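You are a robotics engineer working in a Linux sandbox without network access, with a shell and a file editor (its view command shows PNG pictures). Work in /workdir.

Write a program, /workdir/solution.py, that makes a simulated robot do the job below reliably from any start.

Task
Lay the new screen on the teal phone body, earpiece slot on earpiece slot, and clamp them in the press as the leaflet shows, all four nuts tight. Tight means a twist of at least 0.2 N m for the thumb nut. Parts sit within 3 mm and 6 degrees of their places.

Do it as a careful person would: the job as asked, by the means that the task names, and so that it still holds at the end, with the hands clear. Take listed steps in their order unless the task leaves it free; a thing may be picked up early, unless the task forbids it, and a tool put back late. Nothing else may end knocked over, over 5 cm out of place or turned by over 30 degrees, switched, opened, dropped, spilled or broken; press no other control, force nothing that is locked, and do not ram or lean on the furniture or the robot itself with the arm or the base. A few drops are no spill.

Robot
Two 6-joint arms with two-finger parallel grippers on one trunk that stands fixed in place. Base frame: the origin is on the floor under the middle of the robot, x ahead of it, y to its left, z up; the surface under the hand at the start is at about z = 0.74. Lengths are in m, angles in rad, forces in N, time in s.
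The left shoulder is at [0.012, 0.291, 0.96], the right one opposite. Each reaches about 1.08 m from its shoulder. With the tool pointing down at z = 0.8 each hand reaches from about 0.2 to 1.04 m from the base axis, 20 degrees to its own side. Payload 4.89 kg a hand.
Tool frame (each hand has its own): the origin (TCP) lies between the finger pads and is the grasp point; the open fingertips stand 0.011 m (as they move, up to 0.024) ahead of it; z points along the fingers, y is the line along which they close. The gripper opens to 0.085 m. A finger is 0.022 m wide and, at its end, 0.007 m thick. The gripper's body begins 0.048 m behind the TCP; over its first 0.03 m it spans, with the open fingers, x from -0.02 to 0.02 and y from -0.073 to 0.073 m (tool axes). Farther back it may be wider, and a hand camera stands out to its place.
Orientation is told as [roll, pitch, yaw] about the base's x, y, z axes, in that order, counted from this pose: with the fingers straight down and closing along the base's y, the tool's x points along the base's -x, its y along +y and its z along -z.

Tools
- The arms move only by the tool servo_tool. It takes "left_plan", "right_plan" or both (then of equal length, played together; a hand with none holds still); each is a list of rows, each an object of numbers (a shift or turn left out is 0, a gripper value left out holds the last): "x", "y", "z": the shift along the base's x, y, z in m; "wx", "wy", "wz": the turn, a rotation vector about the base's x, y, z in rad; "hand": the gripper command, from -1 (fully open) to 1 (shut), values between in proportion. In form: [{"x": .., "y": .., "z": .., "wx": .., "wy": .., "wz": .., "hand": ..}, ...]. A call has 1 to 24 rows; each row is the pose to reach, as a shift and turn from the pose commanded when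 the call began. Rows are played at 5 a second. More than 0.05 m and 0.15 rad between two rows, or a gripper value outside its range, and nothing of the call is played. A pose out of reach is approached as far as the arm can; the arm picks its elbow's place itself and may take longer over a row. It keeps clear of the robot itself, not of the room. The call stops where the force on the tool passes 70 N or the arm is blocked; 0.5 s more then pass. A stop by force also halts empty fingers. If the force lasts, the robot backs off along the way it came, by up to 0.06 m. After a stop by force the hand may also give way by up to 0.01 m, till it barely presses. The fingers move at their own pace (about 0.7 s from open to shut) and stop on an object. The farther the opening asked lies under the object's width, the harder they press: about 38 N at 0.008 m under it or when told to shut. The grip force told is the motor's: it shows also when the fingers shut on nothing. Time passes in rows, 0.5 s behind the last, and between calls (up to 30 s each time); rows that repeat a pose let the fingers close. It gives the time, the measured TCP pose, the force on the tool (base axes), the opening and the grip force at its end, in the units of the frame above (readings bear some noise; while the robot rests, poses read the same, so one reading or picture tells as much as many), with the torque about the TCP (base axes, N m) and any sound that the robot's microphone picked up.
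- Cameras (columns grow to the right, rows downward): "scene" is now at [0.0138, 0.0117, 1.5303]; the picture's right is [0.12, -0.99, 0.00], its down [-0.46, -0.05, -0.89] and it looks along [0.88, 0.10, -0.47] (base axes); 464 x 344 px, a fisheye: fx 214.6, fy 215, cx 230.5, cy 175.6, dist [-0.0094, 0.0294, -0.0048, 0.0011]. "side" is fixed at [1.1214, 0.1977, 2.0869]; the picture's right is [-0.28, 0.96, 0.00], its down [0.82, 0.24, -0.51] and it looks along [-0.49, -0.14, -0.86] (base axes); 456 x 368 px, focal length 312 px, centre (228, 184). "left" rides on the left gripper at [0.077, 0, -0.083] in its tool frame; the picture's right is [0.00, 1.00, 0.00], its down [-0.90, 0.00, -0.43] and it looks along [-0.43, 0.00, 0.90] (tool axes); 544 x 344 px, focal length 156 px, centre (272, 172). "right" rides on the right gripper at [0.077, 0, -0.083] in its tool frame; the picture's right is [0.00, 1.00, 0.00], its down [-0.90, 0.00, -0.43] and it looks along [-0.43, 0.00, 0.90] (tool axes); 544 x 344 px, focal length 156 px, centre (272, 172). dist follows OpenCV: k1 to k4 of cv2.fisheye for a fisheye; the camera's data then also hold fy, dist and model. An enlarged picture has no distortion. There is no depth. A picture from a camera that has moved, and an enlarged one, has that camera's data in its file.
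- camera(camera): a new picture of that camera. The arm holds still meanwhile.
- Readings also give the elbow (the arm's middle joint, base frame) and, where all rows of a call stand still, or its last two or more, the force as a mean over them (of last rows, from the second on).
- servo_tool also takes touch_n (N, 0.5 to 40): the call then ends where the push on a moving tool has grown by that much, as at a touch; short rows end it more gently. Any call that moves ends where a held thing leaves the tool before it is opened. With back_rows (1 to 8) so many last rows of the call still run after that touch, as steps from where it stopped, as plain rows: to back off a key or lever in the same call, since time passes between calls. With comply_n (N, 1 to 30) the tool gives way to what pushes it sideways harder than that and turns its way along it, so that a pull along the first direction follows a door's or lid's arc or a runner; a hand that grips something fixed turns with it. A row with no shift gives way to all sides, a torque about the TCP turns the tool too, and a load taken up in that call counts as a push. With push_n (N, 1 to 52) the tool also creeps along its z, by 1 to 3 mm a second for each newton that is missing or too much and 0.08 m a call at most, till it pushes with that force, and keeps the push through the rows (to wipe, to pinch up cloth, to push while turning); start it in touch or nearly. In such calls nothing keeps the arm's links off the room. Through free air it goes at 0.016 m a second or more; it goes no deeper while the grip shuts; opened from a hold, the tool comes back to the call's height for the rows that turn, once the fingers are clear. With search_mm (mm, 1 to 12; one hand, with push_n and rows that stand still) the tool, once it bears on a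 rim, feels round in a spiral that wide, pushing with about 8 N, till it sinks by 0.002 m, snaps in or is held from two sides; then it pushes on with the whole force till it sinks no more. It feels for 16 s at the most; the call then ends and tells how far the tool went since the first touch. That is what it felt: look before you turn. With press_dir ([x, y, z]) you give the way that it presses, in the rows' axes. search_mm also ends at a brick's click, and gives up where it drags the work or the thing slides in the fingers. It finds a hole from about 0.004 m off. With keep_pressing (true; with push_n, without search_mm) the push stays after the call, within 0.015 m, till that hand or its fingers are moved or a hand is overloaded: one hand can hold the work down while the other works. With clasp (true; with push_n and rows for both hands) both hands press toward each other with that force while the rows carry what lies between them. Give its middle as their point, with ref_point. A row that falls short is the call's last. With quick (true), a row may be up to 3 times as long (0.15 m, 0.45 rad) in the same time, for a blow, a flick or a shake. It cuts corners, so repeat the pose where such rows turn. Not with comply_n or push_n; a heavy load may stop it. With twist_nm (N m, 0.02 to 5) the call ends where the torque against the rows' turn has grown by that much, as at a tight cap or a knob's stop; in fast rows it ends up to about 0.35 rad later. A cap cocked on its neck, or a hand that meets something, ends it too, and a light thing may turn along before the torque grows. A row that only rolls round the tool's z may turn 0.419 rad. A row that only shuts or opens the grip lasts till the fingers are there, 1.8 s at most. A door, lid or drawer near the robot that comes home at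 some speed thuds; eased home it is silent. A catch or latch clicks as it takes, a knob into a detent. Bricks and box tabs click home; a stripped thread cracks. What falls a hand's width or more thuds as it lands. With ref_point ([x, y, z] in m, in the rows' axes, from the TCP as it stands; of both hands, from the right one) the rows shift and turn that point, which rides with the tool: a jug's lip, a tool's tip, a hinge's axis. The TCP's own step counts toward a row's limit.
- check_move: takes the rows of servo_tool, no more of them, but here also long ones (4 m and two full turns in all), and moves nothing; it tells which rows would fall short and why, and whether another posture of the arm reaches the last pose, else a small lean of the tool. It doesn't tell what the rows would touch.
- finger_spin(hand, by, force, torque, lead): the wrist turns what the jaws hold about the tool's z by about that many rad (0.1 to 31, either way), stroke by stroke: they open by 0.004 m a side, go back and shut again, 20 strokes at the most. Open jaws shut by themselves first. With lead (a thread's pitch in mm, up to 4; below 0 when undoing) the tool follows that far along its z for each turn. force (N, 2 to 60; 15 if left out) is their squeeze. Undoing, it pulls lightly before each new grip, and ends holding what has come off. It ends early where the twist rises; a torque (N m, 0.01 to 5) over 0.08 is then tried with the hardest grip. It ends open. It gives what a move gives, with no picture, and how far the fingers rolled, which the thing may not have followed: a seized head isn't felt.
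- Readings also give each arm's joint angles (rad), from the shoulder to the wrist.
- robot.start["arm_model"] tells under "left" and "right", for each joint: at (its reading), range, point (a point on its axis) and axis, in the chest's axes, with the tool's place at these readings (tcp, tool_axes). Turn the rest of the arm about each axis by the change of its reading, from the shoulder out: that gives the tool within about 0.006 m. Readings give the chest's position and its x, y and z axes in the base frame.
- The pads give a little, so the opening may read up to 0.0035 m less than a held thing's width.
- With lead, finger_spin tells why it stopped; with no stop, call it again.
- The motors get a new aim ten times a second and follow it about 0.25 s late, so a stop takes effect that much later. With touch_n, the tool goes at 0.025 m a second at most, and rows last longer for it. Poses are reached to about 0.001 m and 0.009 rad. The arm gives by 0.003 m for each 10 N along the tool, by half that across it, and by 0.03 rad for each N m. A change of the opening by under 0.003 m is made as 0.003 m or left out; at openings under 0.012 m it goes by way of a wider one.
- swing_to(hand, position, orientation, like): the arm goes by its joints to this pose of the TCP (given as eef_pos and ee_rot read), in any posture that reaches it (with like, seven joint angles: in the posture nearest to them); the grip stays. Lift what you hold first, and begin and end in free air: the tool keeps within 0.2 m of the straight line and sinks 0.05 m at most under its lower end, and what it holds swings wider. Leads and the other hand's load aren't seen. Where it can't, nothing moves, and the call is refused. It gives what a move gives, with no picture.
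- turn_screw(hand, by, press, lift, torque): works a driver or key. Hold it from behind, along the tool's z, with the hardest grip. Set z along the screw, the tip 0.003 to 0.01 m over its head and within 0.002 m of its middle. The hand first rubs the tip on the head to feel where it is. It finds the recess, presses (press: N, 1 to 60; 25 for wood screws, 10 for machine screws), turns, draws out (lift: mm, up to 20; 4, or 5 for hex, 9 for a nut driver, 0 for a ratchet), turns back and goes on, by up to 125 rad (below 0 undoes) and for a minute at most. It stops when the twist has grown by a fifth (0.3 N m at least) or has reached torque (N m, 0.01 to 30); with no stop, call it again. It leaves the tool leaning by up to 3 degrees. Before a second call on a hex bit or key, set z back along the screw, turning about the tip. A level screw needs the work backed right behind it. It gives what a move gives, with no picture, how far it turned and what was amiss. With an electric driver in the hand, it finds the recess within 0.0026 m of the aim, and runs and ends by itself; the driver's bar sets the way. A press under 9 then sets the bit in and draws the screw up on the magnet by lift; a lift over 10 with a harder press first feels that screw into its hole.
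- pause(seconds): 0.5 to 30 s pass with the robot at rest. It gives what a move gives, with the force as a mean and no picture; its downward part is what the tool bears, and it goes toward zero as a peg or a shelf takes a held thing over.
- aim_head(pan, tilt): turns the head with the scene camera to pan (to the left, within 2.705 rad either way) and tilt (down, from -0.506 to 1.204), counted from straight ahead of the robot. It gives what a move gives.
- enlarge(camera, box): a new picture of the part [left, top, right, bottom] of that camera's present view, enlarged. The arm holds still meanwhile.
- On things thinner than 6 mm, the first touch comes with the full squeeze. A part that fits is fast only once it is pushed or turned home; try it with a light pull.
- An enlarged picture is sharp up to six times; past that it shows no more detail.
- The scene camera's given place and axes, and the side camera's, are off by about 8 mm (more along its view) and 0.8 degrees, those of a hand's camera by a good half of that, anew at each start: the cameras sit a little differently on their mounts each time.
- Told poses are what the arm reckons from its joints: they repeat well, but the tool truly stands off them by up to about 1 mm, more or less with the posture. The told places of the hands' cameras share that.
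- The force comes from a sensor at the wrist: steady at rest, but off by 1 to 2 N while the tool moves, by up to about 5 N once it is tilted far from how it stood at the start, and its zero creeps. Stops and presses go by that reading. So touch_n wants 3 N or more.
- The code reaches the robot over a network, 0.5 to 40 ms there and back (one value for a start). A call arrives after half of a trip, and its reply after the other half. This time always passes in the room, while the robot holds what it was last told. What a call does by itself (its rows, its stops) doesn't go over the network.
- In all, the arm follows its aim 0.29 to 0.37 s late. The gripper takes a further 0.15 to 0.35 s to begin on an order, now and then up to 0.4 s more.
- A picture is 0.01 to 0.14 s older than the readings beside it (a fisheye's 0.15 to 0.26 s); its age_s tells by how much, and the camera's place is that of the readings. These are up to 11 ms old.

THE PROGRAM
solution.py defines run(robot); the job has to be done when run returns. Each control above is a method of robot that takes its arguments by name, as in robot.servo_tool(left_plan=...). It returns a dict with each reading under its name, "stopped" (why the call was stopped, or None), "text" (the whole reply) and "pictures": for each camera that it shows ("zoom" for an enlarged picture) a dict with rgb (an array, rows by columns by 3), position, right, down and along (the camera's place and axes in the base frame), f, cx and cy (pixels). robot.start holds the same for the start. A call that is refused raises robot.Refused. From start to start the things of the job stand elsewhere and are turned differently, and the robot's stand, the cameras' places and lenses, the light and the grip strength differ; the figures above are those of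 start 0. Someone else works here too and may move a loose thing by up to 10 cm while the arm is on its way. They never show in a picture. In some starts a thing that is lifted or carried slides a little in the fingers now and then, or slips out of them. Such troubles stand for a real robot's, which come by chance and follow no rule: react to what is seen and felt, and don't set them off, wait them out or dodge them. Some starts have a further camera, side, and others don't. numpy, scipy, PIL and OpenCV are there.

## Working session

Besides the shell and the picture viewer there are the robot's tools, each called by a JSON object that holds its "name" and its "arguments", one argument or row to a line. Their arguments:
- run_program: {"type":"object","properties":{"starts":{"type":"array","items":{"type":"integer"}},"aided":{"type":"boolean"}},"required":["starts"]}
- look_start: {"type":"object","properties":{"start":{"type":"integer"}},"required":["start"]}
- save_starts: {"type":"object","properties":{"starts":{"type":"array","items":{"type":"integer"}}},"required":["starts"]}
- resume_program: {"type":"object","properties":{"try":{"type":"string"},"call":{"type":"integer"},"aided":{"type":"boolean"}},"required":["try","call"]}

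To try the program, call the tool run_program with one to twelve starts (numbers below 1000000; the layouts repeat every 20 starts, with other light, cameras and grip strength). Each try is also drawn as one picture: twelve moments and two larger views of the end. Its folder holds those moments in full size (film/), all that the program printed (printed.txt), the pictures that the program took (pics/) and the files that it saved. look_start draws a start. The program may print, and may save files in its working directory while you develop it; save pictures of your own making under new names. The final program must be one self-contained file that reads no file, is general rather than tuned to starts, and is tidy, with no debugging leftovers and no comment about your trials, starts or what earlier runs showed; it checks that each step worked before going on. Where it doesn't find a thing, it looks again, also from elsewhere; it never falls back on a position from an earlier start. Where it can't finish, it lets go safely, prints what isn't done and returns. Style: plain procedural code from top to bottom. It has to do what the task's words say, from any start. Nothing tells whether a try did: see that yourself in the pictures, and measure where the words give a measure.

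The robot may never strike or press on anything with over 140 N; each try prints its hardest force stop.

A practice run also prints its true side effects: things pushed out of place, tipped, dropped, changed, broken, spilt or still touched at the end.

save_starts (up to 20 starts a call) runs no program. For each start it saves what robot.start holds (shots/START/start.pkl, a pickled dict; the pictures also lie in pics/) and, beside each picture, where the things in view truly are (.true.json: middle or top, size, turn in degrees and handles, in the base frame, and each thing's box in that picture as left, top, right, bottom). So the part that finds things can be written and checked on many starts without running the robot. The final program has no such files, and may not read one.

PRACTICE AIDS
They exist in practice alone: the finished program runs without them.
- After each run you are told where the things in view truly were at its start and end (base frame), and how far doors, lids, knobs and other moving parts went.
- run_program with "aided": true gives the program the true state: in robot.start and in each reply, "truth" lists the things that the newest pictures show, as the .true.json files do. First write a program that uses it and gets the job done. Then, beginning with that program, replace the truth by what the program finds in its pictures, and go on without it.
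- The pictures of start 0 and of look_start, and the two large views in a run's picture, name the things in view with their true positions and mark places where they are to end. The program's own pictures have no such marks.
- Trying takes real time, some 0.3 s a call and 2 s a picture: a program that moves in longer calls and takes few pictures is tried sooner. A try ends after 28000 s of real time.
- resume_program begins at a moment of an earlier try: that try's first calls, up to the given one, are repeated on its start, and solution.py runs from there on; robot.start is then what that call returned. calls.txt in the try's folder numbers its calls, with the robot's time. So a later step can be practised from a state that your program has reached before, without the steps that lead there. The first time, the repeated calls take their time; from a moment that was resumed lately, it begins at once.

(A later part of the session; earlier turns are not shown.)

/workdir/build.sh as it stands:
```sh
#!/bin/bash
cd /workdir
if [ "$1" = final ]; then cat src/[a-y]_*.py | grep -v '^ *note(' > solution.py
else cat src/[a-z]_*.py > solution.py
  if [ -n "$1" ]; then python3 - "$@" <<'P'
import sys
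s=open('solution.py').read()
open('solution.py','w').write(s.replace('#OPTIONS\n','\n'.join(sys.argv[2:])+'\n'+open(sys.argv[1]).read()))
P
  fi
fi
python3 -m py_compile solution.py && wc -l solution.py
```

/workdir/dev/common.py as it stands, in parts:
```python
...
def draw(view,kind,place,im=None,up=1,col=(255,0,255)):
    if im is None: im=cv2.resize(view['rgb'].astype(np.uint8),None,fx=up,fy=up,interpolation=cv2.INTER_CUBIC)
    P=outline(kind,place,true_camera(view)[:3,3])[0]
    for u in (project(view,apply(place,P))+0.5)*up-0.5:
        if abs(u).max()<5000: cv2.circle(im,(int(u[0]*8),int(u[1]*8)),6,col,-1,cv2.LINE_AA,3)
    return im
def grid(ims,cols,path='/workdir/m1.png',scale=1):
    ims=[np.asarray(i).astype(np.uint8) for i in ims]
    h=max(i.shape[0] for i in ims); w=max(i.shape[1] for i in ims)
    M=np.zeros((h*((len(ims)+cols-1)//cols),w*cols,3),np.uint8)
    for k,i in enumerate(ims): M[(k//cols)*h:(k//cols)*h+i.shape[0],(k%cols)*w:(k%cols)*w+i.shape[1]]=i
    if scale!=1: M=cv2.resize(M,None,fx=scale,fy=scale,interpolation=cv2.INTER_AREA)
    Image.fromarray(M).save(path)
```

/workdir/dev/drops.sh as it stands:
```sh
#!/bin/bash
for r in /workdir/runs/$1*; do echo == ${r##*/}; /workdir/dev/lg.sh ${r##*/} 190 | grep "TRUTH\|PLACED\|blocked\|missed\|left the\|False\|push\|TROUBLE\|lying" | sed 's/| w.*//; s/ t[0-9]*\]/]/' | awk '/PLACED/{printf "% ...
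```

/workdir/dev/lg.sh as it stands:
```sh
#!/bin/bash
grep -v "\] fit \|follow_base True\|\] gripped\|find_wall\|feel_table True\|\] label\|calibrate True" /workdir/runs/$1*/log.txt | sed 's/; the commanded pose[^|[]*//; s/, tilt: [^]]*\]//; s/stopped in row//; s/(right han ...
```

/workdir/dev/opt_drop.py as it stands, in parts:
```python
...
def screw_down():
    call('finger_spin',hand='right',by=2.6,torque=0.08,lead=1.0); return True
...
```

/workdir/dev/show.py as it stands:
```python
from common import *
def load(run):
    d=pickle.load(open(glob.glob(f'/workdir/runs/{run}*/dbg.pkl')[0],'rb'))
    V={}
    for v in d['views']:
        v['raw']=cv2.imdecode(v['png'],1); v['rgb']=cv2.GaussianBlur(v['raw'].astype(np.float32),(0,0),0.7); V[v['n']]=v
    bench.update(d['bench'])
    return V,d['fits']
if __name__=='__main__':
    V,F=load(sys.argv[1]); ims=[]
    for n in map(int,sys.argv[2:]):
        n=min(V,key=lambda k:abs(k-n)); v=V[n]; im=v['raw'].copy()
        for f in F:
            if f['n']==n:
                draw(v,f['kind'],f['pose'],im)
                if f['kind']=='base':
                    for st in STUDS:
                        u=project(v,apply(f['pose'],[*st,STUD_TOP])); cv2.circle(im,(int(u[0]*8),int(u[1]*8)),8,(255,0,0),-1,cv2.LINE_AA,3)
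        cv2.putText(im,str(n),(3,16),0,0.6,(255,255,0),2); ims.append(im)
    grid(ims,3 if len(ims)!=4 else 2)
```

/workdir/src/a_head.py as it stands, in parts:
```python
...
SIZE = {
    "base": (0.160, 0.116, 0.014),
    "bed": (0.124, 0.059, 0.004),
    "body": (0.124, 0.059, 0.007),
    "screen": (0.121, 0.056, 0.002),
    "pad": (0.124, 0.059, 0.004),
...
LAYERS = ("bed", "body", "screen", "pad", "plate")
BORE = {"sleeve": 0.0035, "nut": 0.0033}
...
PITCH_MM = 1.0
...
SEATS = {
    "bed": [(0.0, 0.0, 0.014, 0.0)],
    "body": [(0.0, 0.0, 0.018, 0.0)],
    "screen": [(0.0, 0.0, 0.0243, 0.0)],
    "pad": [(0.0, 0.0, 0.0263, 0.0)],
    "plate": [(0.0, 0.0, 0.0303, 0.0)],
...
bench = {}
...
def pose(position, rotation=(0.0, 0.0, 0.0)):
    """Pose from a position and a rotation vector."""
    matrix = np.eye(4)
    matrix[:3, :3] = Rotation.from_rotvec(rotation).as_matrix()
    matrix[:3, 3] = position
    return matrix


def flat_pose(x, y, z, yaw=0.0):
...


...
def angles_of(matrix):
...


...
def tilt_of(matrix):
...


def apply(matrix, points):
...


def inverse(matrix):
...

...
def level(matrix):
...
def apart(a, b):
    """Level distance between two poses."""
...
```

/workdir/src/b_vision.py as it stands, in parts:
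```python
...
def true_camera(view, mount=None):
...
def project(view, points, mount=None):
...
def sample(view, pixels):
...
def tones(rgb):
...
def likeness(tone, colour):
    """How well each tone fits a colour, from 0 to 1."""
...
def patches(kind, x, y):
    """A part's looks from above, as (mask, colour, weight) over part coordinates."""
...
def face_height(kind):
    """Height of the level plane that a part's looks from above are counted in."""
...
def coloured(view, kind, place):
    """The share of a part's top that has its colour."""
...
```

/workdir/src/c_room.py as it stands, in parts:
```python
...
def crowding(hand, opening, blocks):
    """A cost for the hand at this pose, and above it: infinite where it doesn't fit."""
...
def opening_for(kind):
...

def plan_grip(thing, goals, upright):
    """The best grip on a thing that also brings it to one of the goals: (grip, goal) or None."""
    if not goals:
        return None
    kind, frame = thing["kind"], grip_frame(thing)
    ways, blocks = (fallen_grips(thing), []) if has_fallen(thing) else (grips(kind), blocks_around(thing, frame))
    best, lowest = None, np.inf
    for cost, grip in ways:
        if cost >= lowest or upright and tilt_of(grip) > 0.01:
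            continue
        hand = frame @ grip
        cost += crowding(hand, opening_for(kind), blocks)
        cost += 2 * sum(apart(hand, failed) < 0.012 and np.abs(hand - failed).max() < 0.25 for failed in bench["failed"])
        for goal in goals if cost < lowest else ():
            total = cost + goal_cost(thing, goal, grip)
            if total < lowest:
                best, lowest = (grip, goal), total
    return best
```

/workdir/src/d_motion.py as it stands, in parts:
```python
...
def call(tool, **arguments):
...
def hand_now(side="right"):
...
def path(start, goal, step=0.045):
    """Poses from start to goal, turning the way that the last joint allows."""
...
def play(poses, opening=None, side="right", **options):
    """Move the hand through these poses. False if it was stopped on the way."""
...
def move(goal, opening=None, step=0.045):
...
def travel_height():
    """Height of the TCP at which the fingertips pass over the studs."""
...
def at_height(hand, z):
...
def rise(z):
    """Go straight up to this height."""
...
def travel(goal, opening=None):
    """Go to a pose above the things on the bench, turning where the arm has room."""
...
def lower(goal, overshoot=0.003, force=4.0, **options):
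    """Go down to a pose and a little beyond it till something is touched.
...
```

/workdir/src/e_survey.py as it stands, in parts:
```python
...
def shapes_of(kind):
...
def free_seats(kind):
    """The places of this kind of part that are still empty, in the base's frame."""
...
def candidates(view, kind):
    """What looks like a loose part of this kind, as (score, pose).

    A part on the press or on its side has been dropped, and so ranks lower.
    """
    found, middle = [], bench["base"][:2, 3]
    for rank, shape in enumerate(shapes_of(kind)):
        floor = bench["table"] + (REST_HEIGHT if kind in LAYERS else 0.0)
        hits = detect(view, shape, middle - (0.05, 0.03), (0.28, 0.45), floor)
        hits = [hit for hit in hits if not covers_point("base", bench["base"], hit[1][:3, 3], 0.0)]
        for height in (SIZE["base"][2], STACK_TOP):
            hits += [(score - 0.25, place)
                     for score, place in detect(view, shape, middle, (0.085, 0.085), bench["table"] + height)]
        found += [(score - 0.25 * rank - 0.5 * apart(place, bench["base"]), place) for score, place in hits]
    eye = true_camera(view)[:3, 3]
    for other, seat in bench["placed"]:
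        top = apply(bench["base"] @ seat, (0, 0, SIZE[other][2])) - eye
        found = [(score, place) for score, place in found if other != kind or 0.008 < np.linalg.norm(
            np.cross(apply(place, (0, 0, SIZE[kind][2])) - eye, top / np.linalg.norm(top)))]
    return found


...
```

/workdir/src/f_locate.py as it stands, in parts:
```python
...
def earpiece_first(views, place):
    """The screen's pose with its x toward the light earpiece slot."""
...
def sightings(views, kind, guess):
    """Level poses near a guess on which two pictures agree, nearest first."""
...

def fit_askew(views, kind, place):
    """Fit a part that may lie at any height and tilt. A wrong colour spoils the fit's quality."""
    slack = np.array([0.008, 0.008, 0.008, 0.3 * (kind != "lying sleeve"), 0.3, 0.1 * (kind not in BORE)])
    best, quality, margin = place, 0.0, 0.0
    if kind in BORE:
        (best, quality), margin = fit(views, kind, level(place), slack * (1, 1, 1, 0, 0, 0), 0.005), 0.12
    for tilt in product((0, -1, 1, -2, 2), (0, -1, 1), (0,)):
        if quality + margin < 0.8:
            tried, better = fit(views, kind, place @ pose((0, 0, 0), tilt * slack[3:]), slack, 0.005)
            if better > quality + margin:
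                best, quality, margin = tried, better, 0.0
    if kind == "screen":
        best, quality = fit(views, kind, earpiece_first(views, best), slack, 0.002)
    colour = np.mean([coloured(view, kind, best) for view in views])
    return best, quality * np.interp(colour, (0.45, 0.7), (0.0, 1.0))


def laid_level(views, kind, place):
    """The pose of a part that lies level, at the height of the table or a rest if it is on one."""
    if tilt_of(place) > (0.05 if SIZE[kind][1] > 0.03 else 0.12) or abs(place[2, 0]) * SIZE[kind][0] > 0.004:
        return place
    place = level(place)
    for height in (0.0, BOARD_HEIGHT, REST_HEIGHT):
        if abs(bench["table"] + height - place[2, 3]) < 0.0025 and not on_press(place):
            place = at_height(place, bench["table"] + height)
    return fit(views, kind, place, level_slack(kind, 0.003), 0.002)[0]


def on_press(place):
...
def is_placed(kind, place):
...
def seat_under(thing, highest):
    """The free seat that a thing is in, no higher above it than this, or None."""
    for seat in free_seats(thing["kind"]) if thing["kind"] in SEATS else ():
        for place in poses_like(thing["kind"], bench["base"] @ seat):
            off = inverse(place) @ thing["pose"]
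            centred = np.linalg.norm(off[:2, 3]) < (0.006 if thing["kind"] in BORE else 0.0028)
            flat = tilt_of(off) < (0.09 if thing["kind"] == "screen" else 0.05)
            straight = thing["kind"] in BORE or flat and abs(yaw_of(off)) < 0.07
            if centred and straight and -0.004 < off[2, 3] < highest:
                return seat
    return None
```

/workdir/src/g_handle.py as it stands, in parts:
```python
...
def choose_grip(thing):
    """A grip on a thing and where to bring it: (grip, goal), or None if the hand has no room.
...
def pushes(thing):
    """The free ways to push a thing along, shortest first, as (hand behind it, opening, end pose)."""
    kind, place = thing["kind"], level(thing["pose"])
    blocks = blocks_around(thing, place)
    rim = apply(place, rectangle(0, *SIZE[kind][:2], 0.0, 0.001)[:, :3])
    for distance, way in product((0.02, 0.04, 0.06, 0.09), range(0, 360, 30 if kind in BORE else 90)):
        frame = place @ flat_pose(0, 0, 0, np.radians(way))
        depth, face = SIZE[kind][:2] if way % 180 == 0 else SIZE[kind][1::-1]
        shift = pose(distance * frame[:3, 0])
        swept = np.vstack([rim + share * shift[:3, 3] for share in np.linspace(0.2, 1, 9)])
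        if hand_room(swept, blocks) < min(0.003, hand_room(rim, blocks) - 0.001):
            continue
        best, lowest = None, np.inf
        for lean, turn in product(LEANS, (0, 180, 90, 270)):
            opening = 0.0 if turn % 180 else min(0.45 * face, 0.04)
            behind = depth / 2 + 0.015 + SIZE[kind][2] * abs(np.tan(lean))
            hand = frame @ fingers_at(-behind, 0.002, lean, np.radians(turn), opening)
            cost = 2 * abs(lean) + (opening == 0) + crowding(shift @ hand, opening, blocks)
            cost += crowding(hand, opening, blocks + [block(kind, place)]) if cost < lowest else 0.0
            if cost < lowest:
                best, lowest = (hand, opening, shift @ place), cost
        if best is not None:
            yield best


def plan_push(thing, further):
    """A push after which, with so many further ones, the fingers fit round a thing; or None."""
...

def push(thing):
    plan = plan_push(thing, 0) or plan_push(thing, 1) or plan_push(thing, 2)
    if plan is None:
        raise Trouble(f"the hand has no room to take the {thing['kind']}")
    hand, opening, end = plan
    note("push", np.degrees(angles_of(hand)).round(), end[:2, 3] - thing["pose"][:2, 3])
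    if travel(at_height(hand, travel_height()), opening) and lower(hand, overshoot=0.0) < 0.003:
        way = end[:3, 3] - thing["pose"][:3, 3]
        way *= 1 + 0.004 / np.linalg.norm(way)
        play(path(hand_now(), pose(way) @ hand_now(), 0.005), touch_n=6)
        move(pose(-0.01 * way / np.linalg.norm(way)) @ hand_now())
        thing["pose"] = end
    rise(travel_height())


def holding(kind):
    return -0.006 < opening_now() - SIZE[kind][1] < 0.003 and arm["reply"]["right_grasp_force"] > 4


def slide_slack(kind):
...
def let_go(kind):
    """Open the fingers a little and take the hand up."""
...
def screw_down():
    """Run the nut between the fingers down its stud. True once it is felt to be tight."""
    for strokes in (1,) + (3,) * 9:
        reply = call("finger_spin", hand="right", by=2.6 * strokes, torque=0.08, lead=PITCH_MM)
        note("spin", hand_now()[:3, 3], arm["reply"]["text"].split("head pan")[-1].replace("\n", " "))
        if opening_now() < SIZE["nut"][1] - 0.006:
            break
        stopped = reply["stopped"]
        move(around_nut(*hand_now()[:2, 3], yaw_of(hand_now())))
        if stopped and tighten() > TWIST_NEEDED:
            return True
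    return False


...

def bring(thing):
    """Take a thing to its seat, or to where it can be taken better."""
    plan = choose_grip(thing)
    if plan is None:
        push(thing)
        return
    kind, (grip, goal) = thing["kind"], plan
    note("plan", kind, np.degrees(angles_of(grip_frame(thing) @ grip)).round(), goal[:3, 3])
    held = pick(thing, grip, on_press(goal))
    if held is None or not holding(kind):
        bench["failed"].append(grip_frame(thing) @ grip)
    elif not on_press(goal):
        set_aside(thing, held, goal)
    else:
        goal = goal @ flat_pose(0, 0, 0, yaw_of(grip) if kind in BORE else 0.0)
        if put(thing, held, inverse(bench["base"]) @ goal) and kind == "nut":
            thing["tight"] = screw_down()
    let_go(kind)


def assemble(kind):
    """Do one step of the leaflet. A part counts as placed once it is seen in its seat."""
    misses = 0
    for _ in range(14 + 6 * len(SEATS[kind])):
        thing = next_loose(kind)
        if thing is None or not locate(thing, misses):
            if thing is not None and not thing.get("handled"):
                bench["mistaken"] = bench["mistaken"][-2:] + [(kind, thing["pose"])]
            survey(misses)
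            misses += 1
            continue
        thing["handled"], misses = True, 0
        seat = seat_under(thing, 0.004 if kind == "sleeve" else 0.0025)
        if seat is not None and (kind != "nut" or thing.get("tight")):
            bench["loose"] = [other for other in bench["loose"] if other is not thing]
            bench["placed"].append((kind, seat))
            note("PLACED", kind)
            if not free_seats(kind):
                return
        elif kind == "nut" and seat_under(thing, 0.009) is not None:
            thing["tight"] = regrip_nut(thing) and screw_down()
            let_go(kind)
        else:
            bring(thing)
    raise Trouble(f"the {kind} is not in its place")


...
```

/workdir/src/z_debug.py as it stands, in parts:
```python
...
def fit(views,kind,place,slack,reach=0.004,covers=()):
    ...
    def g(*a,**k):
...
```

```bash
cd /workdir; python3 - <<'E'
s=open('src/f_locate.py').read()
old=s[s.index('def fit_askew'):s.index('def laid_level')]
new='''def fit_askew(views, kind, place):
    """Fit a part that may lie at any height and tilt. A wrong colour spoils the fit's quality.

    Where the edges tell little about the tilt, a level fit is taken unless another is clearly better.
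    """
    free = np.array([0.008, 0.008, 0.008, 0.3 * (kind != "lying sleeve"), 0.3, 0.1 * (kind not in BORE)])
    best, quality, slack, margin = place, 0.0, free, 0.0
    if kind in BORE or kind == "screen" and on_press(place):
        slack, margin = free * (1, 1, 1, 0, 0, 1), 0.12
        best, quality = fit(views, kind, level(place), slack, 0.005)
    for tilt in product((0, -1, 1, -2, 2), (0, -1, 1), (0,)):
        if quality + margin < 0.8:
            tried, better = fit(views, kind, place @ pose((0, 0, 0), tilt * free[3:]), free, 0.005)
            if better > quality + margin:
                best, quality, slack, margin = tried, better, free, 0.0
    if kind == "screen":
        best, quality = fit(views, kind, earpiece_first(views, best), slack, 0.002)
    colour = np.mean([coloured(view, kind, best) for view in views])
    return best, quality * np.interp(colour, (0.45, 0.7), (0.0, 1.0))


'''
s=s.replace(old,new)
open('src/f_locate.py','w').write(s)
E
cat > dev/x_region.py <<'E'
from scipy.optimize import minimize
def fit_colours(views, kind, place):
    """Roughly fit a part's pose, in all six ways, to where its colours are in the pictures."""
    half = np.array(SIZE[kind][:2]) / 2 + 0.008
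    x, y = np.mgrid[-half[0]:half[0]:0.002, -half[1]:half[1]:0.002]
    top, looks = np.stack([x, y, 0 * x + face_height(kind)], axis=-1), patches(kind, x, y)
    maps = [{**view, "rgb": np.dstack([cv2.GaussianBlur(likeness(tones(view["rgb"]), colour), (0, 0), 3)
                                       for _, colour, _ in looks])} for view in views]
    weights = np.dstack([weight * mask / mask.sum() for mask, _, weight in looks])

    def moved(values):
        return place @ pose(values[:3] * 0.01, values[3:] * 0.2)

    def misfit(values):
        return 0.002 * values @ values - sum(
            np.sum(weights * sample(view, project(view, apply(moved(values), top)))) for view in maps)

    return moved(minimize(misfit, np.zeros(6), method="BFGS", options={"eps": 0.05, "maxiter": 40}).x)

def recognise(views, kind, guess):
    best = (kind, *fit_askew(views, kind, guess))
    if best[2] < 0.88:
        tries = [(shape, seen) for shape in shapes_of(kind) for seen in sightings(views, shape, guess)]
        tries += [(shape, fit_colours(views, shape, seen)) for shape, seen in tries if shape in LAYERS]
        tries += [(kind, bench["base"] @ seat) for seat in free_seats(kind) if kind in LAYERS and on_press(guess)]
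        for shape, seen in tries:
            seen, quality = fit_askew(views, shape, seen)
            if quality > best[2] + 0.03 and not is_placed(shape, seen):
                best = shape, seen, quality
    return best
E
cd dev; (python3 t_rec.py 021,022,023 > /tmp/a.txt &) ; time python3 t_rec.py 021,022,023 x_region.py; cat /tmp/a.txt
```

```text
021_start68 248 body body d0 26 tilt 41 -> q 0.03 e [-17.9 -16.    3.7] tilt 26 miss
023_start60 224 screen screen d0 40 tilt 1 -> q 0.86 e [-0.6 -0.4  0.1] tilt 6 WRONG
023_start60 342 screen screen d0 28 tilt 1 -> q 0.66 e [-0.9 -0.3  0.8] tilt 10 WRONG
023_start68 182 screen screen d0 13 tilt 5 -> q 0.41 e [  7.7 -11.6  -7.1] tilt 0 miss
023_start69 314 plate plate d0 46 tilt 18 -> q 0.81 e [ 0.1 -0.3 -4.6] tilt 11 WRONG
023_start71 291 plate plate d0 62 tilt 11 -> q 0.77 e [ 1.8 -2.8 -3.9] tilt 10 WRONG
325 looks; tilted 148 found 294 mean q 0.9132961063919252 time 1.1942522716522217 9.645229578018188
021_start68 248 body body d0 26 tilt 41 -> q 0.03 e [-17.9 -16.    3.7] tilt 26 miss
023_start60 224 screen screen d0 40 tilt 1 -> q 0.86 e [-0.6 -0.4  0.1] tilt 6 WRONG
023_start60 342 screen screen d0 28 tilt 1 -> q 0.66 e [-0.9 -0.3  0.8] tilt 10 WRONG
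023_start68 182 screen screen d0 13 tilt 5 -> q 0.41 e [  7.7 -11.6  -7.1] tilt 0 miss
023_start69 314 plate plate d0 46 tilt 18 -> q 0.81 e [ 0.1 -0.3 -4.6] tilt 11 WRONG
023_start71 291 plate plate d0 62 tilt 11 -> q 0.62 e [ 18.3  12.1 -13.8] tilt 2 WRONG
325 looks; tilted 148 found 292 mean q 0.9122931222968013 time 0.8825234134380634 6.1233837604522705
real	6m36.508s
user	6m18.421s
sys	0m1.179s
```

```bash
cd /workdir/dev; python3 - <<'E'
from show import *
def note(*a): pass
ims=[]
for run,ns in (('023_start60',(214,224,313,342)),):
    V,F=load(run)
    for n in ns:
        f=[f for f in F if f.get('ns',[0])[-1]==n and len(f['ns'])==2][0]
        views=[V[k] for k in f['ns']]
        t=[t for t in views[-1]['truth'] if t['name']=='new screen'][0]
        b=[g for g in F if g['kind']=='base' and g['n']<=n+1 and g['q']>0.6]; bench['base']=level(b[-1]['pose'])
        seat=bench['base']@flat_pose(*SEATS['screen'][0])
        for sl in ((.008,.008,.008,0,0,.1),(.008,.008,.008,.3,.3,.1)):
            p,q=fit(views,'screen',seat,sl,0.005)
            p2,q2=fit(views,'screen',earpiece_first(views,p),sl,0.002)
            print(n,round(q,2),round(q2,2),((apply(p2,(0,0,.001))-t['centre'])*1000).round(1),np.degrees(angles_of(p2)).round(1),((inverse(seat)@p2)[:3,3]*1000).round(1))
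            if sl[3]==0 and n in (214,224,342):
                for v in views: ims.append(draw(v,'screen',p2,v['raw'].copy()))
grid(ims,3)
E
```

```text
214 0.69 0.69 [-0.6 -0.5  0.1] [  0.    0.  -82.8] [-1.4  0.9  0.5]
214 0.87 0.87 [-0.3 -0.4 -0. ] [  6.8  -0.5 -82.8] [-1.4  1.3  0.4]
224 0.65 0.65 [-0.7 -0.6 -0.3] [  0.    0.  -82.7] [-0.9  1.   0.2]
224 0.87 0.86 [-0.6 -0.4  0.1] [  6.   -0.1 -82.7] [-1.   1.3  0.5]
313 0.6 0.59 [-0.2 -0.3  1.7] [  0.    0.  -82.6] [-0.6  0.7  2.1]
313 0.65 0.65 [-0.3 -0.3 -0.2] [  5.1  -0.6 -82.8] [-0.6  0.7  0.2]
342 0.56 0.56 [-0.5 -0.2  1. ] [  0.    0.  -83.4] [-0.3  1.   1.5]
342 0.69 0.66 [-0.9 -0.3  0.8] [ 10.   -0.6 -82.7] [-0.3  0.8  1.2]
```

View /workdir/m1.png

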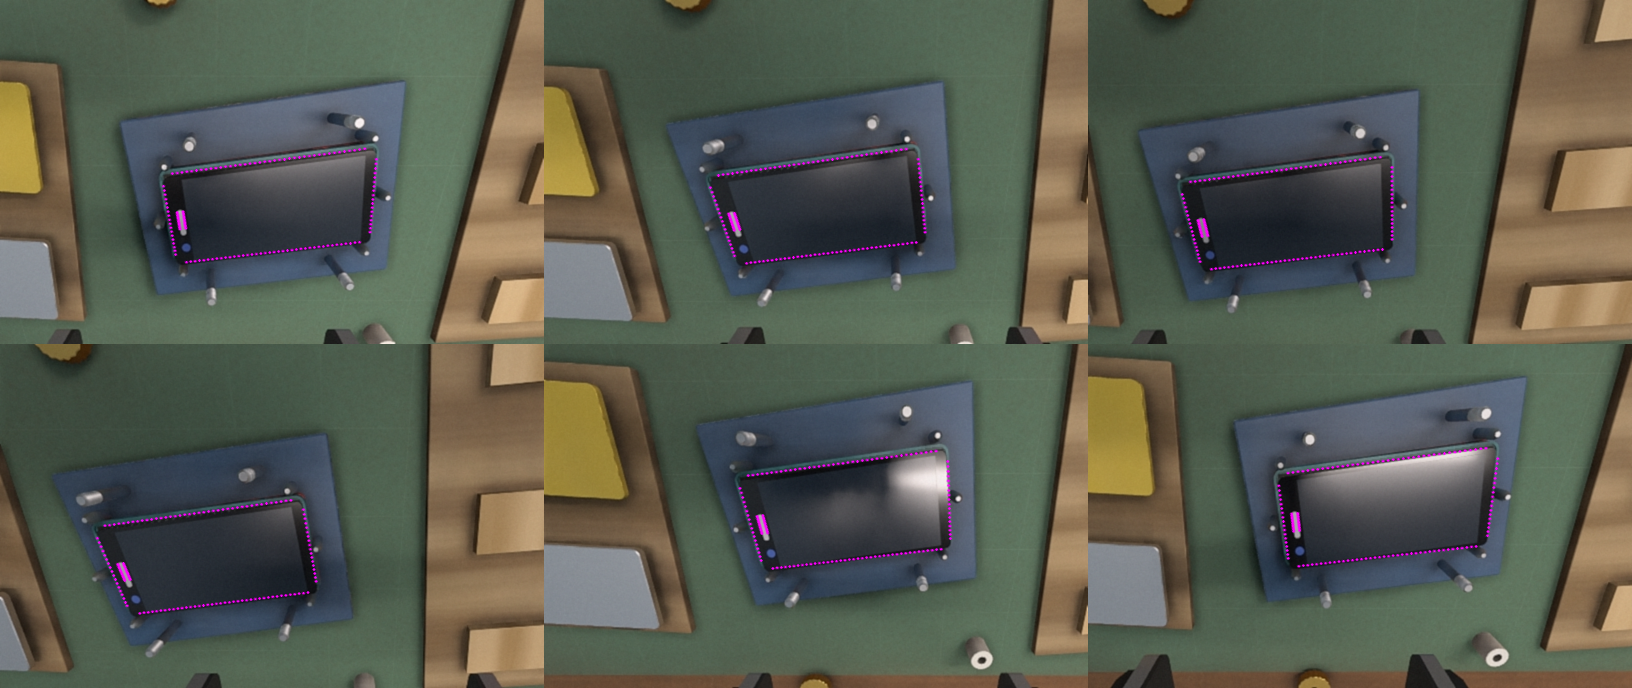

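```bash
cd /workdir; python3 - <<'E'
s=open('src/f_locate.py').read()
old=s[s.index('def fit_askew'):s.index('def laid_level')]
new='''def fit_askew(views, kind, place):
    """Fit a part that may lie at any height and tilt. A wrong colour spoils the fit's quality."""
    slack = np.array([0.008, 0.008, 0.008, 0.3 * (kind != "lying sleeve"), 0.3, 0.1 * (kind not in BORE)])
    best, quality, margin = place, 0.0, 0.0
    if kind in BORE:
        (best, quality), margin = fit(views, kind, level(place), slack * (1, 1, 1, 0, 0, 0), 0.005), 0.12
    for tilt in product((0, -1, 1, -2, 2), (0, -1, 1), (0,)):
        if quality + margin < 0.8:
            tried, better = fit(views, kind, place @ pose((0, 0, 0), tilt * slack[3:]), slack, 0.005)
            if better > quality + margin:
                best, quality, margin = tried, better, 0.0
    if kind == "screen":
        best, quality = fit(views, kind, earpiece_first(views, best), slack, 0.002)
    colour = np.mean([coloured(view, kind, best) for view in views])
    return best, quality * np.interp(colour, (0.45, 0.7), (0.0, 1.0))


'''
s=s.replace(old,new)
s=s.replace('''    """The free seat that a thing is in, no higher above it than this, or None."""''','''    """The free seat that a thing is in, no higher above it than this, or None.

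    The screen's edges are dark on dark there, so its height alone tells that it lies flat.
    """''')
s=s.replace('''flat = tilt_of(off) < (0.09 if thing["kind"] == "screen" else 0.05)''','''flat = thing["kind"] == "screen" or tilt_of(off) < 0.05''')
s=s.replace('''        tries += [(kind, bench["base"] @ seat) for seat in free_seats(kind) if kind in LAYERS and on_press(guess)]
''','''        if kind in LAYERS and on_press(guess):
            tries += [(kind, bench["base"] @ seat) for seat in free_seats(kind)]
''')
open('src/f_locate.py','w').write(s)

s=open('src/e_survey.py').read()
s=s.replace('''    eye = true_camera(view)[:3, 3]
    for other, seat in bench["placed"]:''','''    if kind in LAYERS and LAYERS.index(kind) == len(bench["placed"]):
        seat = bench["base"] @ free_seats(kind)[0]
        found += [(0.6, seat)] * (coloured(view, kind, seat) > 0.7)
    eye = true_camera(view)[:3, 3]
    for other, seat in bench["placed"]:''')
s=s.replace("found += [(0.6, seat)] * (coloured(view, kind, seat) > 0.7)","""if coloured(view, kind, seat) > 0.7:
            found.append((0.6, seat))""")
open('src/e_survey.py','w').write(s)

s=open('src/c_room.py').read()
s=s.replace('''def plan_grip(thing, goals, upright):''','''def failures(hand):
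    """How often the hand has been at this pose in vain."""
    return sum(apart(hand, failed) < 0.012 and np.abs(hand - failed).max() < 0.25 for failed in bench["failed"])


def plan_grip(thing, goals, upright):''')
s=s.replace('''        cost += crowding(hand, opening_for(kind), blocks)
        cost += 2 * sum(apart(hand, failed) < 0.012 and np.abs(hand - failed).max() < 0.25 for failed in bench["failed"])
''','''        cost += crowding(hand, opening_for(kind), blocks) + 2 * failures(hand)
''')
open('src/c_room.py','w').write(s)

s=open('src/g_handle.py').read()
old=s[s.index('def push(thing):'):s.index('def holding')]
new='''def push(thing):
    """Push a thing to where the fingers fit round it. False if there is no such push."""
    plan = plan_push(thing, 0) or plan_push(thing, 1) or plan_push(thing, 2)
    if plan is None:
        return False
    hand, opening, end = plan
    note("push", np.degrees(angles_of(hand)).round(), end[:2, 3] - thing["pose"][:2, 3])
    bench["failed"].append(hand)
    if travel(at_height(hand, travel_height()), opening) and lower(hand, overshoot=0.0) < 0.003:
        way = end[:3, 3] - thing["pose"][:3, 3]
        play_room = 0.004 * way / np.linalg.norm(way)
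        play(path(hand_now(), pose(way + play_room) @ hand_now(), 0.005), touch_n=6)
        thing["pose"][:2, 3] += (hand_now()[:3, 3] - hand[:3, 3] - play_room)[:2]
        move(pose(-2.5 * play_room) @ hand_now())
    rise(travel_height())
    return True


'''.replace('play_room','gap')
s=s.replace(old,new)
s=s.replace('''        if best is not None:
            yield best''','''        if best is not None and not failures(best[0]):
            yield best''')
open('src/g_handle.py','w').write(s)
E
grep -n "thing\[\"pose\"\] = \|pose=" src/g_handle.py src/e_survey.py src/f_locate.py
```

```text
src/g_handle.py:59:        thing["pose"] = end
src/g_handle.py:61:        thing["pose"] = place
src/g_handle.py:144:        held.update(pose=seen @ inverse(held["seen"]) @ held["pose"], seen=seen)
src/g_handle.py:160:        thing["pose"] = level(at_height(hand_now() @ held["pose"], bench["table"] + BOARD_HEIGHT))
src/g_handle.py:167:        thing["pose"] = goal
src/g_handle.py:169:            thing.update(kind="sleeve", pose=flat_pose(*apply(goal, (0, 0, 0.008))[:2], bench["table"] + REST_HEIGHT))
src/g_handle.py:219:            thing["pose"] = bench["base"] @ seat
src/f_locate.py:124:        thing.update(kind=kind, pose=laid_level(views, kind, place))
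```

```bash
cd /workdir; python3 - <<'E'
s=open('src/g_handle.py').read()
s=s.replace('''        thing["pose"][:2, 3] += (hand_now()[:3, 3] - hand[:3, 3] - gap)[:2]
''','''        thing["pose"] = pose((hand_now()[:3, 3] - hand[:3, 3] - gap) * (1, 1, 0)) @ thing["pose"]
''')
s=s.replace('''    """Take a thing to its seat, or to where it can be taken better."""
    plan = choose_grip(thing)
    if plan is None:
        push(thing)
        return
''','''    """Take a thing to its seat, or to where it can be taken better. False if the hand has no room."""
    plan = choose_grip(thing)
    if plan is None:
        return push(thing)
''')
s=s.replace('''            thing["tight"] = screw_down()
    let_go(kind)
''','''            thing["tight"] = screw_down()
    let_go(kind)
    return True
''')
s=s.replace('''        thing["handled"], misses = True, 0
''','''        thing["handled"] = True
''')
s=s.replace('''        else:
            bring(thing)
    raise''','''        elif not bring(thing):
            note("NO ROOM", kind)
            misses += 1
            continue
        misses = 0
    raise''')
s=s.replace('''        reply = call("finger_spin", hand="right", by=2.6 * strokes, torque=0.08, lead=PITCH_MM)
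''','''        stopped = call("finger_spin", hand="right", by=2.6 * strokes, torque=0.08, lead=PITCH_MM)["stopped"]
''').replace('''        stopped = reply["stopped"]
''','')
open('src/g_handle.py','w').write(s)
E
sed -i 's/push\\|TROUBLE/push\\|NO ROOM\\|TROUBLE/' dev/drops.sh
./build.sh dev/opt_drop.py "MODE='small'" "PROB=0.7"
```

```text
1575 solution.py
```

{"name": "run_program", "arguments": {
  "starts": [83,82,86,89,92,97],
  "aided": true
}}

```text
start 83: the program ran to its end; ended at 1247 s after 911 calls; force stops 0; side effects: none; picture: runs/024_start83/film.png
truly, at the start (base frame, m): press base middle [0.803, -0.284, 0.766], turned 177.0 degrees; silicone bed middle [0.615, -0.077, 0.758], turned -92.0 degrees; bare phone body middle [0.705, -0.08, 0.76], turned -92.0 degrees; new screen middle [0.795, -0.082, 0.757], turned -92.0 degrees; soft pad middle [0.71, -0.475, 0.758], turned -90.0 degrees; pressure plate middle [0.8, -0.475, 0.759], turned -90.0 degrees; clamp bar middle [0.615, -0.637, 0.744], turned -80.0 degrees; clamp bar middle [0.625, -0.503, 0.744], turned 166.0 degrees; stop sleeve middle [0.876, -0.104, 0.751], turned 146.0 degrees; stop sleeve middle [0.639, -0.357, 0.751], turned -5.0 degrees; stop sleeve middle [0.884, -0.448, 0.751], turned 0.0 degrees; stop sleeve middle [0.641, -0.195, 0.751], turned -57.0 degrees; thumb nut middle [0.627, -0.307, 0.747], turned -104.0 degrees; thumb nut middle [0.541, -0.216, 0.747], turned 27.0 degrees; thumb nut middle [0.562, -0.341, 0.747], turned -71.0 degrees; thumb nut middle [0.539, -0.058, 0.747], turned -51.0 degrees
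truly, at the end (base frame, m): press base middle [0.803, -0.284, 0.766], turned 177.0 degrees; silicone bed middle [0.803, -0.284, 0.756], turned 177.0 degrees; bare phone body middle [0.803, -0.283, 0.762], turned 177.0 degrees; new screen middle [0.803, -0.282, 0.766], turned 177.0 degrees; soft pad middle [0.803, -0.284, 0.769], turned -3.0 degrees; pressure plate middle [0.804, -0.284, 0.774], turned -3.0 degrees; clamp bar middle [0.843, -0.286, 0.781], turned -3.0 degrees; clamp bar middle [0.764, -0.281, 0.781], turned -3.0 degrees; stop sleeve middle [0.765, -0.238, 0.765], turned -144.0 degrees; stop sleeve middle [0.84, -0.33, 0.766], turned -62.0 degrees; stop sleeve middle [0.761, -0.325, 0.766], turned -56.0 degrees; stop sleeve middle [0.845, -0.242, 0.765], turned -126.0 degrees; thumb nut middle [0.742, -0.33, 0.766], turned -169.0 degrees; thumb nut middle [0.691, -0.229, 0.747], turned 153.0 degrees; thumb nut middle [0.761, -0.325, 0.797], turned 80.0 degrees; thumb nut middle [0.845, -0.242, 0.797], turned 154.0 degrees
TROUBLE the nut is not in its place
Done: the screen is clamped and all four nuts are tight.

start 82: the program ran to its end; ended at 2807 s after 1391 calls; force stops 0; side effects: none; picture: runs/024_start82/film.png
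truly, at the start (base frame, m): press base middle [0.661, -0.185, 0.766], turned -89.0 degrees; silicone bed middle [0.562, 0.029, 0.758], turned -92.0 degrees; bare phone body middle [0.652, 0.026, 0.76], turned -92.0 degrees; new screen middle [0.742, 0.024, 0.757], turned -92.0 degrees; soft pad middle [0.648, -0.405, 0.758], turned -90.0 degrees; pressure plate middle [0.738, -0.405, 0.759], turned -90.0 degrees; clamp bar middle [0.57, -0.408, 0.744], turned -1.0 degrees; clamp bar middle [0.489, -0.411, 0.744], turned -2.0 degrees; stop sleeve middle [0.567, -0.325, 0.751], turned -179.0 degrees; stop sleeve middle [0.493, -0.002, 0.751], turned -34.0 degrees; stop sleeve middle [0.475, -0.316, 0.751], turned 122.0 degrees; stop sleeve middle [0.445, 0.011, 0.751], turned 171.0 degrees; thumb nut middle [0.763, -0.175, 0.747], turned -85.0 degrees; thumb nut middle [0.556, -0.241, 0.747], turned -7.0 degrees; thumb nut middle [0.438, -0.224, 0.747], turned 45.0 degrees; thumb nut middle [0.531, -0.171, 0.747], turned -99.0 degrees
truly, at the end (base frame, m): press base middle [0.605, -0.197, 0.766], turned -120.0 degrees; silicone bed middle [0.605, -0.198, 0.756], turned -120.0 degrees; bare phone body middle [0.605, -0.197, 0.762], turned -121.0 degrees; new screen middle [0.605, -0.197, 0.765], turned -120.0 degrees; soft pad middle [0.605, -0.198, 0.768], turned 60.0 degrees; pressure plate middle [0.609, -0.2, 0.776], turned 64.0 degrees; clamp bar middle [0.587, -0.335, 0.749], turned -175.0 degrees; clamp bar middle [0.584, -0.232, 0.783], turned 59.0 degrees; stop sleeve middle [0.547, -0.21, 0.766], turned -176.0 degrees; stop sleeve middle [0.588, -0.141, 0.765], turned 177.0 degrees; stop sleeve middle [0.663, -0.186, 0.765], turned 137.0 degrees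; thumb nut middle [0.763, -0.175, 0.747], turned -85.0 degrees; thumb nut middle [0.51, -0.221, 0.747], turned -8.0 degrees; thumb nut middle [0.438, -0.224, 0.747], turned 45.0 degrees; thumb nut middle [0.531, -0.171, 0.747], turned -99.0 degrees; long parts rest middle [0.652, 0.026, 0.748], turned -92.0 degrees
TROUBLE the bar is not in its place
Not done: the bar is not in its place. Still to be fitted: bar, nut.

start 86: the program ran to its end; ended at 1216 s after 868 calls; force stops 0; side effects: none; picture: runs/024_start86/film.png
truly, at the start (base frame, m): press base middle [0.627, -0.181, 0.766], turned -97.0 degrees; silicone bed middle [0.52, 0.015, 0.758], turned -90.0 degrees; bare phone body middle [0.61, 0.015, 0.76], turned -90.0 degrees; new screen middle [0.7, 0.015, 0.757], turned -90.0 degrees; soft pad middle [0.62, -0.399, 0.758], turned -72.0 degrees; pressure plate middle [0.705, -0.371, 0.759], turned -72.0 degrees; clamp bar middle [0.465, -0.398, 0.744], turned -20.0 degrees; clamp bar middle [0.525, -0.343, 0.744], turned -2.0 degrees; stop sleeve middle [0.477, -0.295, 0.751], turned 53.0 degrees; stop sleeve middle [0.53, -0.158, 0.751], turned -51.0 degrees; stop sleeve middle [0.767, 0.012, 0.751], turned 22.0 degrees; stop sleeve middle [0.527, -0.223, 0.751], turned 119.0 degrees; thumb nut middle [0.487, -0.159, 0.747], turned 112.0 degrees; thumb nut middle [0.728, -0.206, 0.747], turned 102.0 degrees; thumb nut middle [0.434, -0.094, 0.747], turned 78.0 degrees; thumb nut middle [0.445, 0.051, 0.747], turned -162.0 degrees
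truly, at the end (base frame, m): press base middle [0.625, -0.181, 0.766], turned -96.0 degrees; silicone bed middle [0.626, -0.182, 0.756], turned -96.0 degrees; bare phone body middle [0.625, -0.181, 0.762], turned -96.0 degrees; new screen middle [0.625, -0.182, 0.766], turned -97.0 degrees; soft pad middle [0.625, -0.182, 0.769], turned 84.0 degrees; pressure plate middle [0.625, -0.181, 0.774], turned 84.0 degrees; clamp bar middle [0.629, -0.141, 0.781], turned -97.0 degrees; clamp bar middle [0.62, -0.222, 0.781], turned 84.0 degrees; stop sleeve middle [0.577, -0.216, 0.765], turned -39.0 degrees; stop sleeve middle [0.665, -0.226, 0.765], turned -65.0 degrees; stop sleeve middle [0.674, -0.147, 0.765], turned -105.0 degrees; stop sleeve middle [0.586, -0.137, 0.765], turned -150.0 degrees; thumb nut middle [0.586, -0.137, 0.797], turned 92.0 degrees; thumb nut middle [0.664, -0.226, 0.797], turned -54.0 degrees; thumb nut middle [0.706, 0.012, 0.768], turned 27.0 degrees; thumb nut middle [0.577, -0.216, 0.798], turned -43.0 degrees
TROUBLE the nut is not in its place
Done: the screen is clamped and all four nuts are tight.

start 89: the program ran to its end; ended at 1368 s after 951 calls; force stops 0; side effects: none; picture: runs/024_start89/film.png
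truly, at the start (base frame, m): press base middle [0.746, -0.169, 0.766], turned -88.0 degrees; silicone bed middle [0.618, 0.033, 0.758], turned -89.0 degrees; bare phone body middle [0.708, 0.034, 0.76], turned -89.0 degrees; new screen middle [0.798, 0.035, 0.757], turned -89.0 degrees; soft pad middle [0.745, -0.416, 0.758], turned -68.0 degrees; pressure plate middle [0.829, -0.382, 0.759], turned -68.0 degrees; clamp bar middle [0.562, -0.406, 0.744], turned 1.0 degrees; clamp bar middle [0.61, -0.398, 0.744], turned 6.0 degrees; stop sleeve middle [0.836, -0.076, 0.751], turned -56.0 degrees; stop sleeve middle [0.558, -0.246, 0.751], turned 74.0 degrees; stop sleeve middle [0.653, -0.343, 0.751], turned 116.0 degrees; stop sleeve middle [0.54, 0.06, 0.751], turned 164.0 degrees; thumb nut middle [0.628, -0.241, 0.747], turned 143.0 degrees; thumb nut middle [0.608, -0.154, 0.747], turned -102.0 degrees; thumb nut middle [0.883, -0.134, 0.747], turned 96.0 degrees; thumb nut middle [0.532, -0.318, 0.747], turned -122.0 degrees
truly, at the end (base frame, m): press base middle [0.745, -0.169, 0.766], turned -88.0 degrees; silicone bed middle [0.745, -0.169, 0.756], turned -88.0 degrees; bare phone body middle [0.745, -0.169, 0.762], turned -88.0 degrees; new screen middle [0.745, -0.169, 0.765], turned -88.0 degrees; soft pad middle [0.745, -0.169, 0.768], turned -88.0 degrees; pressure plate middle [0.745, -0.169, 0.773], turned -88.0 degrees; clamp bar middle [0.743, -0.129, 0.781], turned 92.0 degrees; clamp bar middle [0.745, -0.209, 0.781], turned 92.0 degrees; stop sleeve middle [0.79, -0.207, 0.765], turned -62.0 degrees; stop sleeve middle [0.787, -0.128, 0.765], turned -176.0 degrees; stop sleeve middle [0.7, -0.13, 0.765], turned -157.0 degrees; stop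 sleeve middle [0.702, -0.21, 0.765], turned 48.0 degrees; thumb nut middle [0.79, -0.208, 0.797], turned 11.0 degrees; thumb nut middle [0.7, -0.13, 0.797], turned -143.0 degrees; thumb nut middle [0.845, -0.101, 0.747], turned -92.0 degrees; thumb nut middle [0.702, -0.21, 0.797], turned 10.0 degrees
TROUBLE the nut is not in its place
Done: the screen is clamped and all four nuts are tight.

start 92: the program ran to its end; ended at 978 s after 642 calls; force stops 0; side effects: ch lead5 c was pushed out of place; picture: runs/024_start92/film.png
truly, at the start (base frame, m): press base middle [0.735, -0.228, 0.766], turned -89.0 degrees; silicone bed middle [0.572, -0.031, 0.758], turned -92.0 degrees; bare phone body middle [0.662, -0.034, 0.76], turned -92.0 degrees; new screen middle [0.752, -0.037, 0.757], turned -92.0 degrees; soft pad middle [0.745, -0.454, 0.758], turned -64.0 degrees; pressure plate middle [0.826, -0.414, 0.759], turned -64.0 degrees; clamp bar middle [0.537, -0.434, 0.744], turned 19.0 degrees; clamp bar middle [0.609, -0.425, 0.744], turned 3.0 degrees; stop sleeve middle [0.584, -0.166, 0.751], turned -92.0 degrees; stop sleeve middle [0.549, -0.142, 0.751], turned -177.0 degrees; stop sleeve middle [0.619, -0.161, 0.751], turned 94.0 degrees; thumb nut middle [0.553, -0.343, 0.747], turned -9.0 degrees; thumb nut middle [0.64, -0.308, 0.747], turned 9.0 degrees; thumb nut middle [0.636, -0.251, 0.747], turned 91.0 degrees; thumb nut middle [0.636, -0.535, 0.747], turned -6.0 degrees; slim plug middle [0.558, 0.108, 0.743], turned 90.0 degrees
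truly, at the end (base frame, m): press base middle [0.733, -0.231, 0.766], turned -92.0 degrees; silicone bed middle [0.732, -0.232, 0.756], turned -92.0 degrees; bare phone body middle [0.732, -0.231, 0.762], turned -92.0 degrees; new screen middle [0.732, -0.231, 0.765], turned -92.0 degrees; soft pad middle [0.732, -0.232, 0.768], turned 88.0 degrees; pressure plate middle [0.732, -0.231, 0.773], turned 88.0 degrees; clamp bar middle [0.537, -0.434, 0.744], turned 19.0 degrees; clamp bar middle [0.609, -0.425, 0.744], turned 3.0 degrees; stop sleeve middle [0.69, -0.19, 0.765], turned 18.0 degrees; stop sleeve middle [0.775, -0.273, 0.765], turned 144.0 degrees; stop sleeve middle [0.688, -0.269, 0.765], turned -36.0 degrees; stop sleeve middle [0.743, -0.251, 0.788], turned 95.0 degrees; thumb nut middle [0.553, -0.343, 0.747], turned -9.0 degrees; thumb nut middle [0.64, -0.308, 0.747], turned 9.0 degrees; thumb nut middle [0.636, -0.25, 0.747], turned 94.0 degrees; thumb nut middle [0.636, -0.535, 0.747], turned -6.0 degrees
TROUBLE the sleeve is not in its place
Not done: the sleeve is not in its place. Still to be fitted: sleeve, bar, nut.

start 97: the program ran to its end; ended at 545 s after 433 calls; force stops 0; side effects: none; picture: runs/024_start97/film.png
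truly, at the start (base frame, m): press base middle [0.655, -0.18, 0.766], turned -90.0 degrees; silicone bed middle [0.522, 0.035, 0.758], turned -91.0 degrees; bare phone body middle [0.612, 0.034, 0.76], turned -91.0 degrees; new screen middle [0.702, 0.033, 0.757], turned -91.0 degrees; soft pad middle [0.61, -0.375, 0.758], turned -90.0 degrees; pressure plate middle [0.7, -0.375, 0.759], turned -90.0 degrees; clamp bar middle [0.442, -0.343, 0.744], turned 176.0 degrees; clamp bar middle [0.524, -0.346, 0.744], turned 5.0 degrees; stop sleeve middle [0.567, -0.145, 0.751], turned -80.0 degrees; stop sleeve middle [0.765, -0.362, 0.751], turned -111.0 degrees; stop sleeve middle [0.446, -0.254, 0.751], turned -149.0 degrees; stop sleeve middle [0.78, -0.205, 0.751], turned -124.0 degrees; thumb nut middle [0.554, -0.081, 0.747], turned -57.0 degrees; thumb nut middle [0.439, 0.047, 0.747], turned 146.0 degrees; thumb nut middle [0.782, -0.091, 0.747], turned -134.0 degrees; thumb nut middle [0.475, -0.182, 0.747], turned 1.0 degrees
truly, at the end (base frame, m): press base middle [0.655, -0.18, 0.766], turned -90.0 degrees; silicone bed middle [0.655, -0.18, 0.756], turned -90.0 degrees; bare phone body middle [0.655, -0.18, 0.762], turned -90.0 degrees; new screen middle [0.655, -0.178, 0.766], turned -90.0 degrees; soft pad middle [0.655, -0.18, 0.769], turned 90.0 degrees; pressure plate middle [0.655, -0.18, 0.774], turned 90.0 degrees; clamp bar middle [0.442, -0.343, 0.744], turned 176.0 degrees; clamp bar middle [0.524, -0.346, 0.744], turned 5.0 degrees; stop sleeve middle [0.654, -0.212, 0.784], turned -151.0 degrees; stop sleeve middle [0.607, -0.201, 0.761], turned 14.0 degrees; stop sleeve middle [0.61, -0.14, 0.765], turned -73.0 degrees; stop sleeve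 middle [0.699, -0.22, 0.765], turned -114.0 degrees; thumb nut middle [0.554, -0.081, 0.747], turned -57.0 degrees; thumb nut middle [0.439, 0.047, 0.747], turned 146.0 degrees; thumb nut middle [0.782, -0.091, 0.747], turned -134.0 degrees; thumb nut middle [0.475, -0.182, 0.747], turned 1.0 degrees
TROUBLE the sleeve is not in its place
Not done: the sleeve is not in its place. Still to be fitted: sleeve, bar, nut.
```

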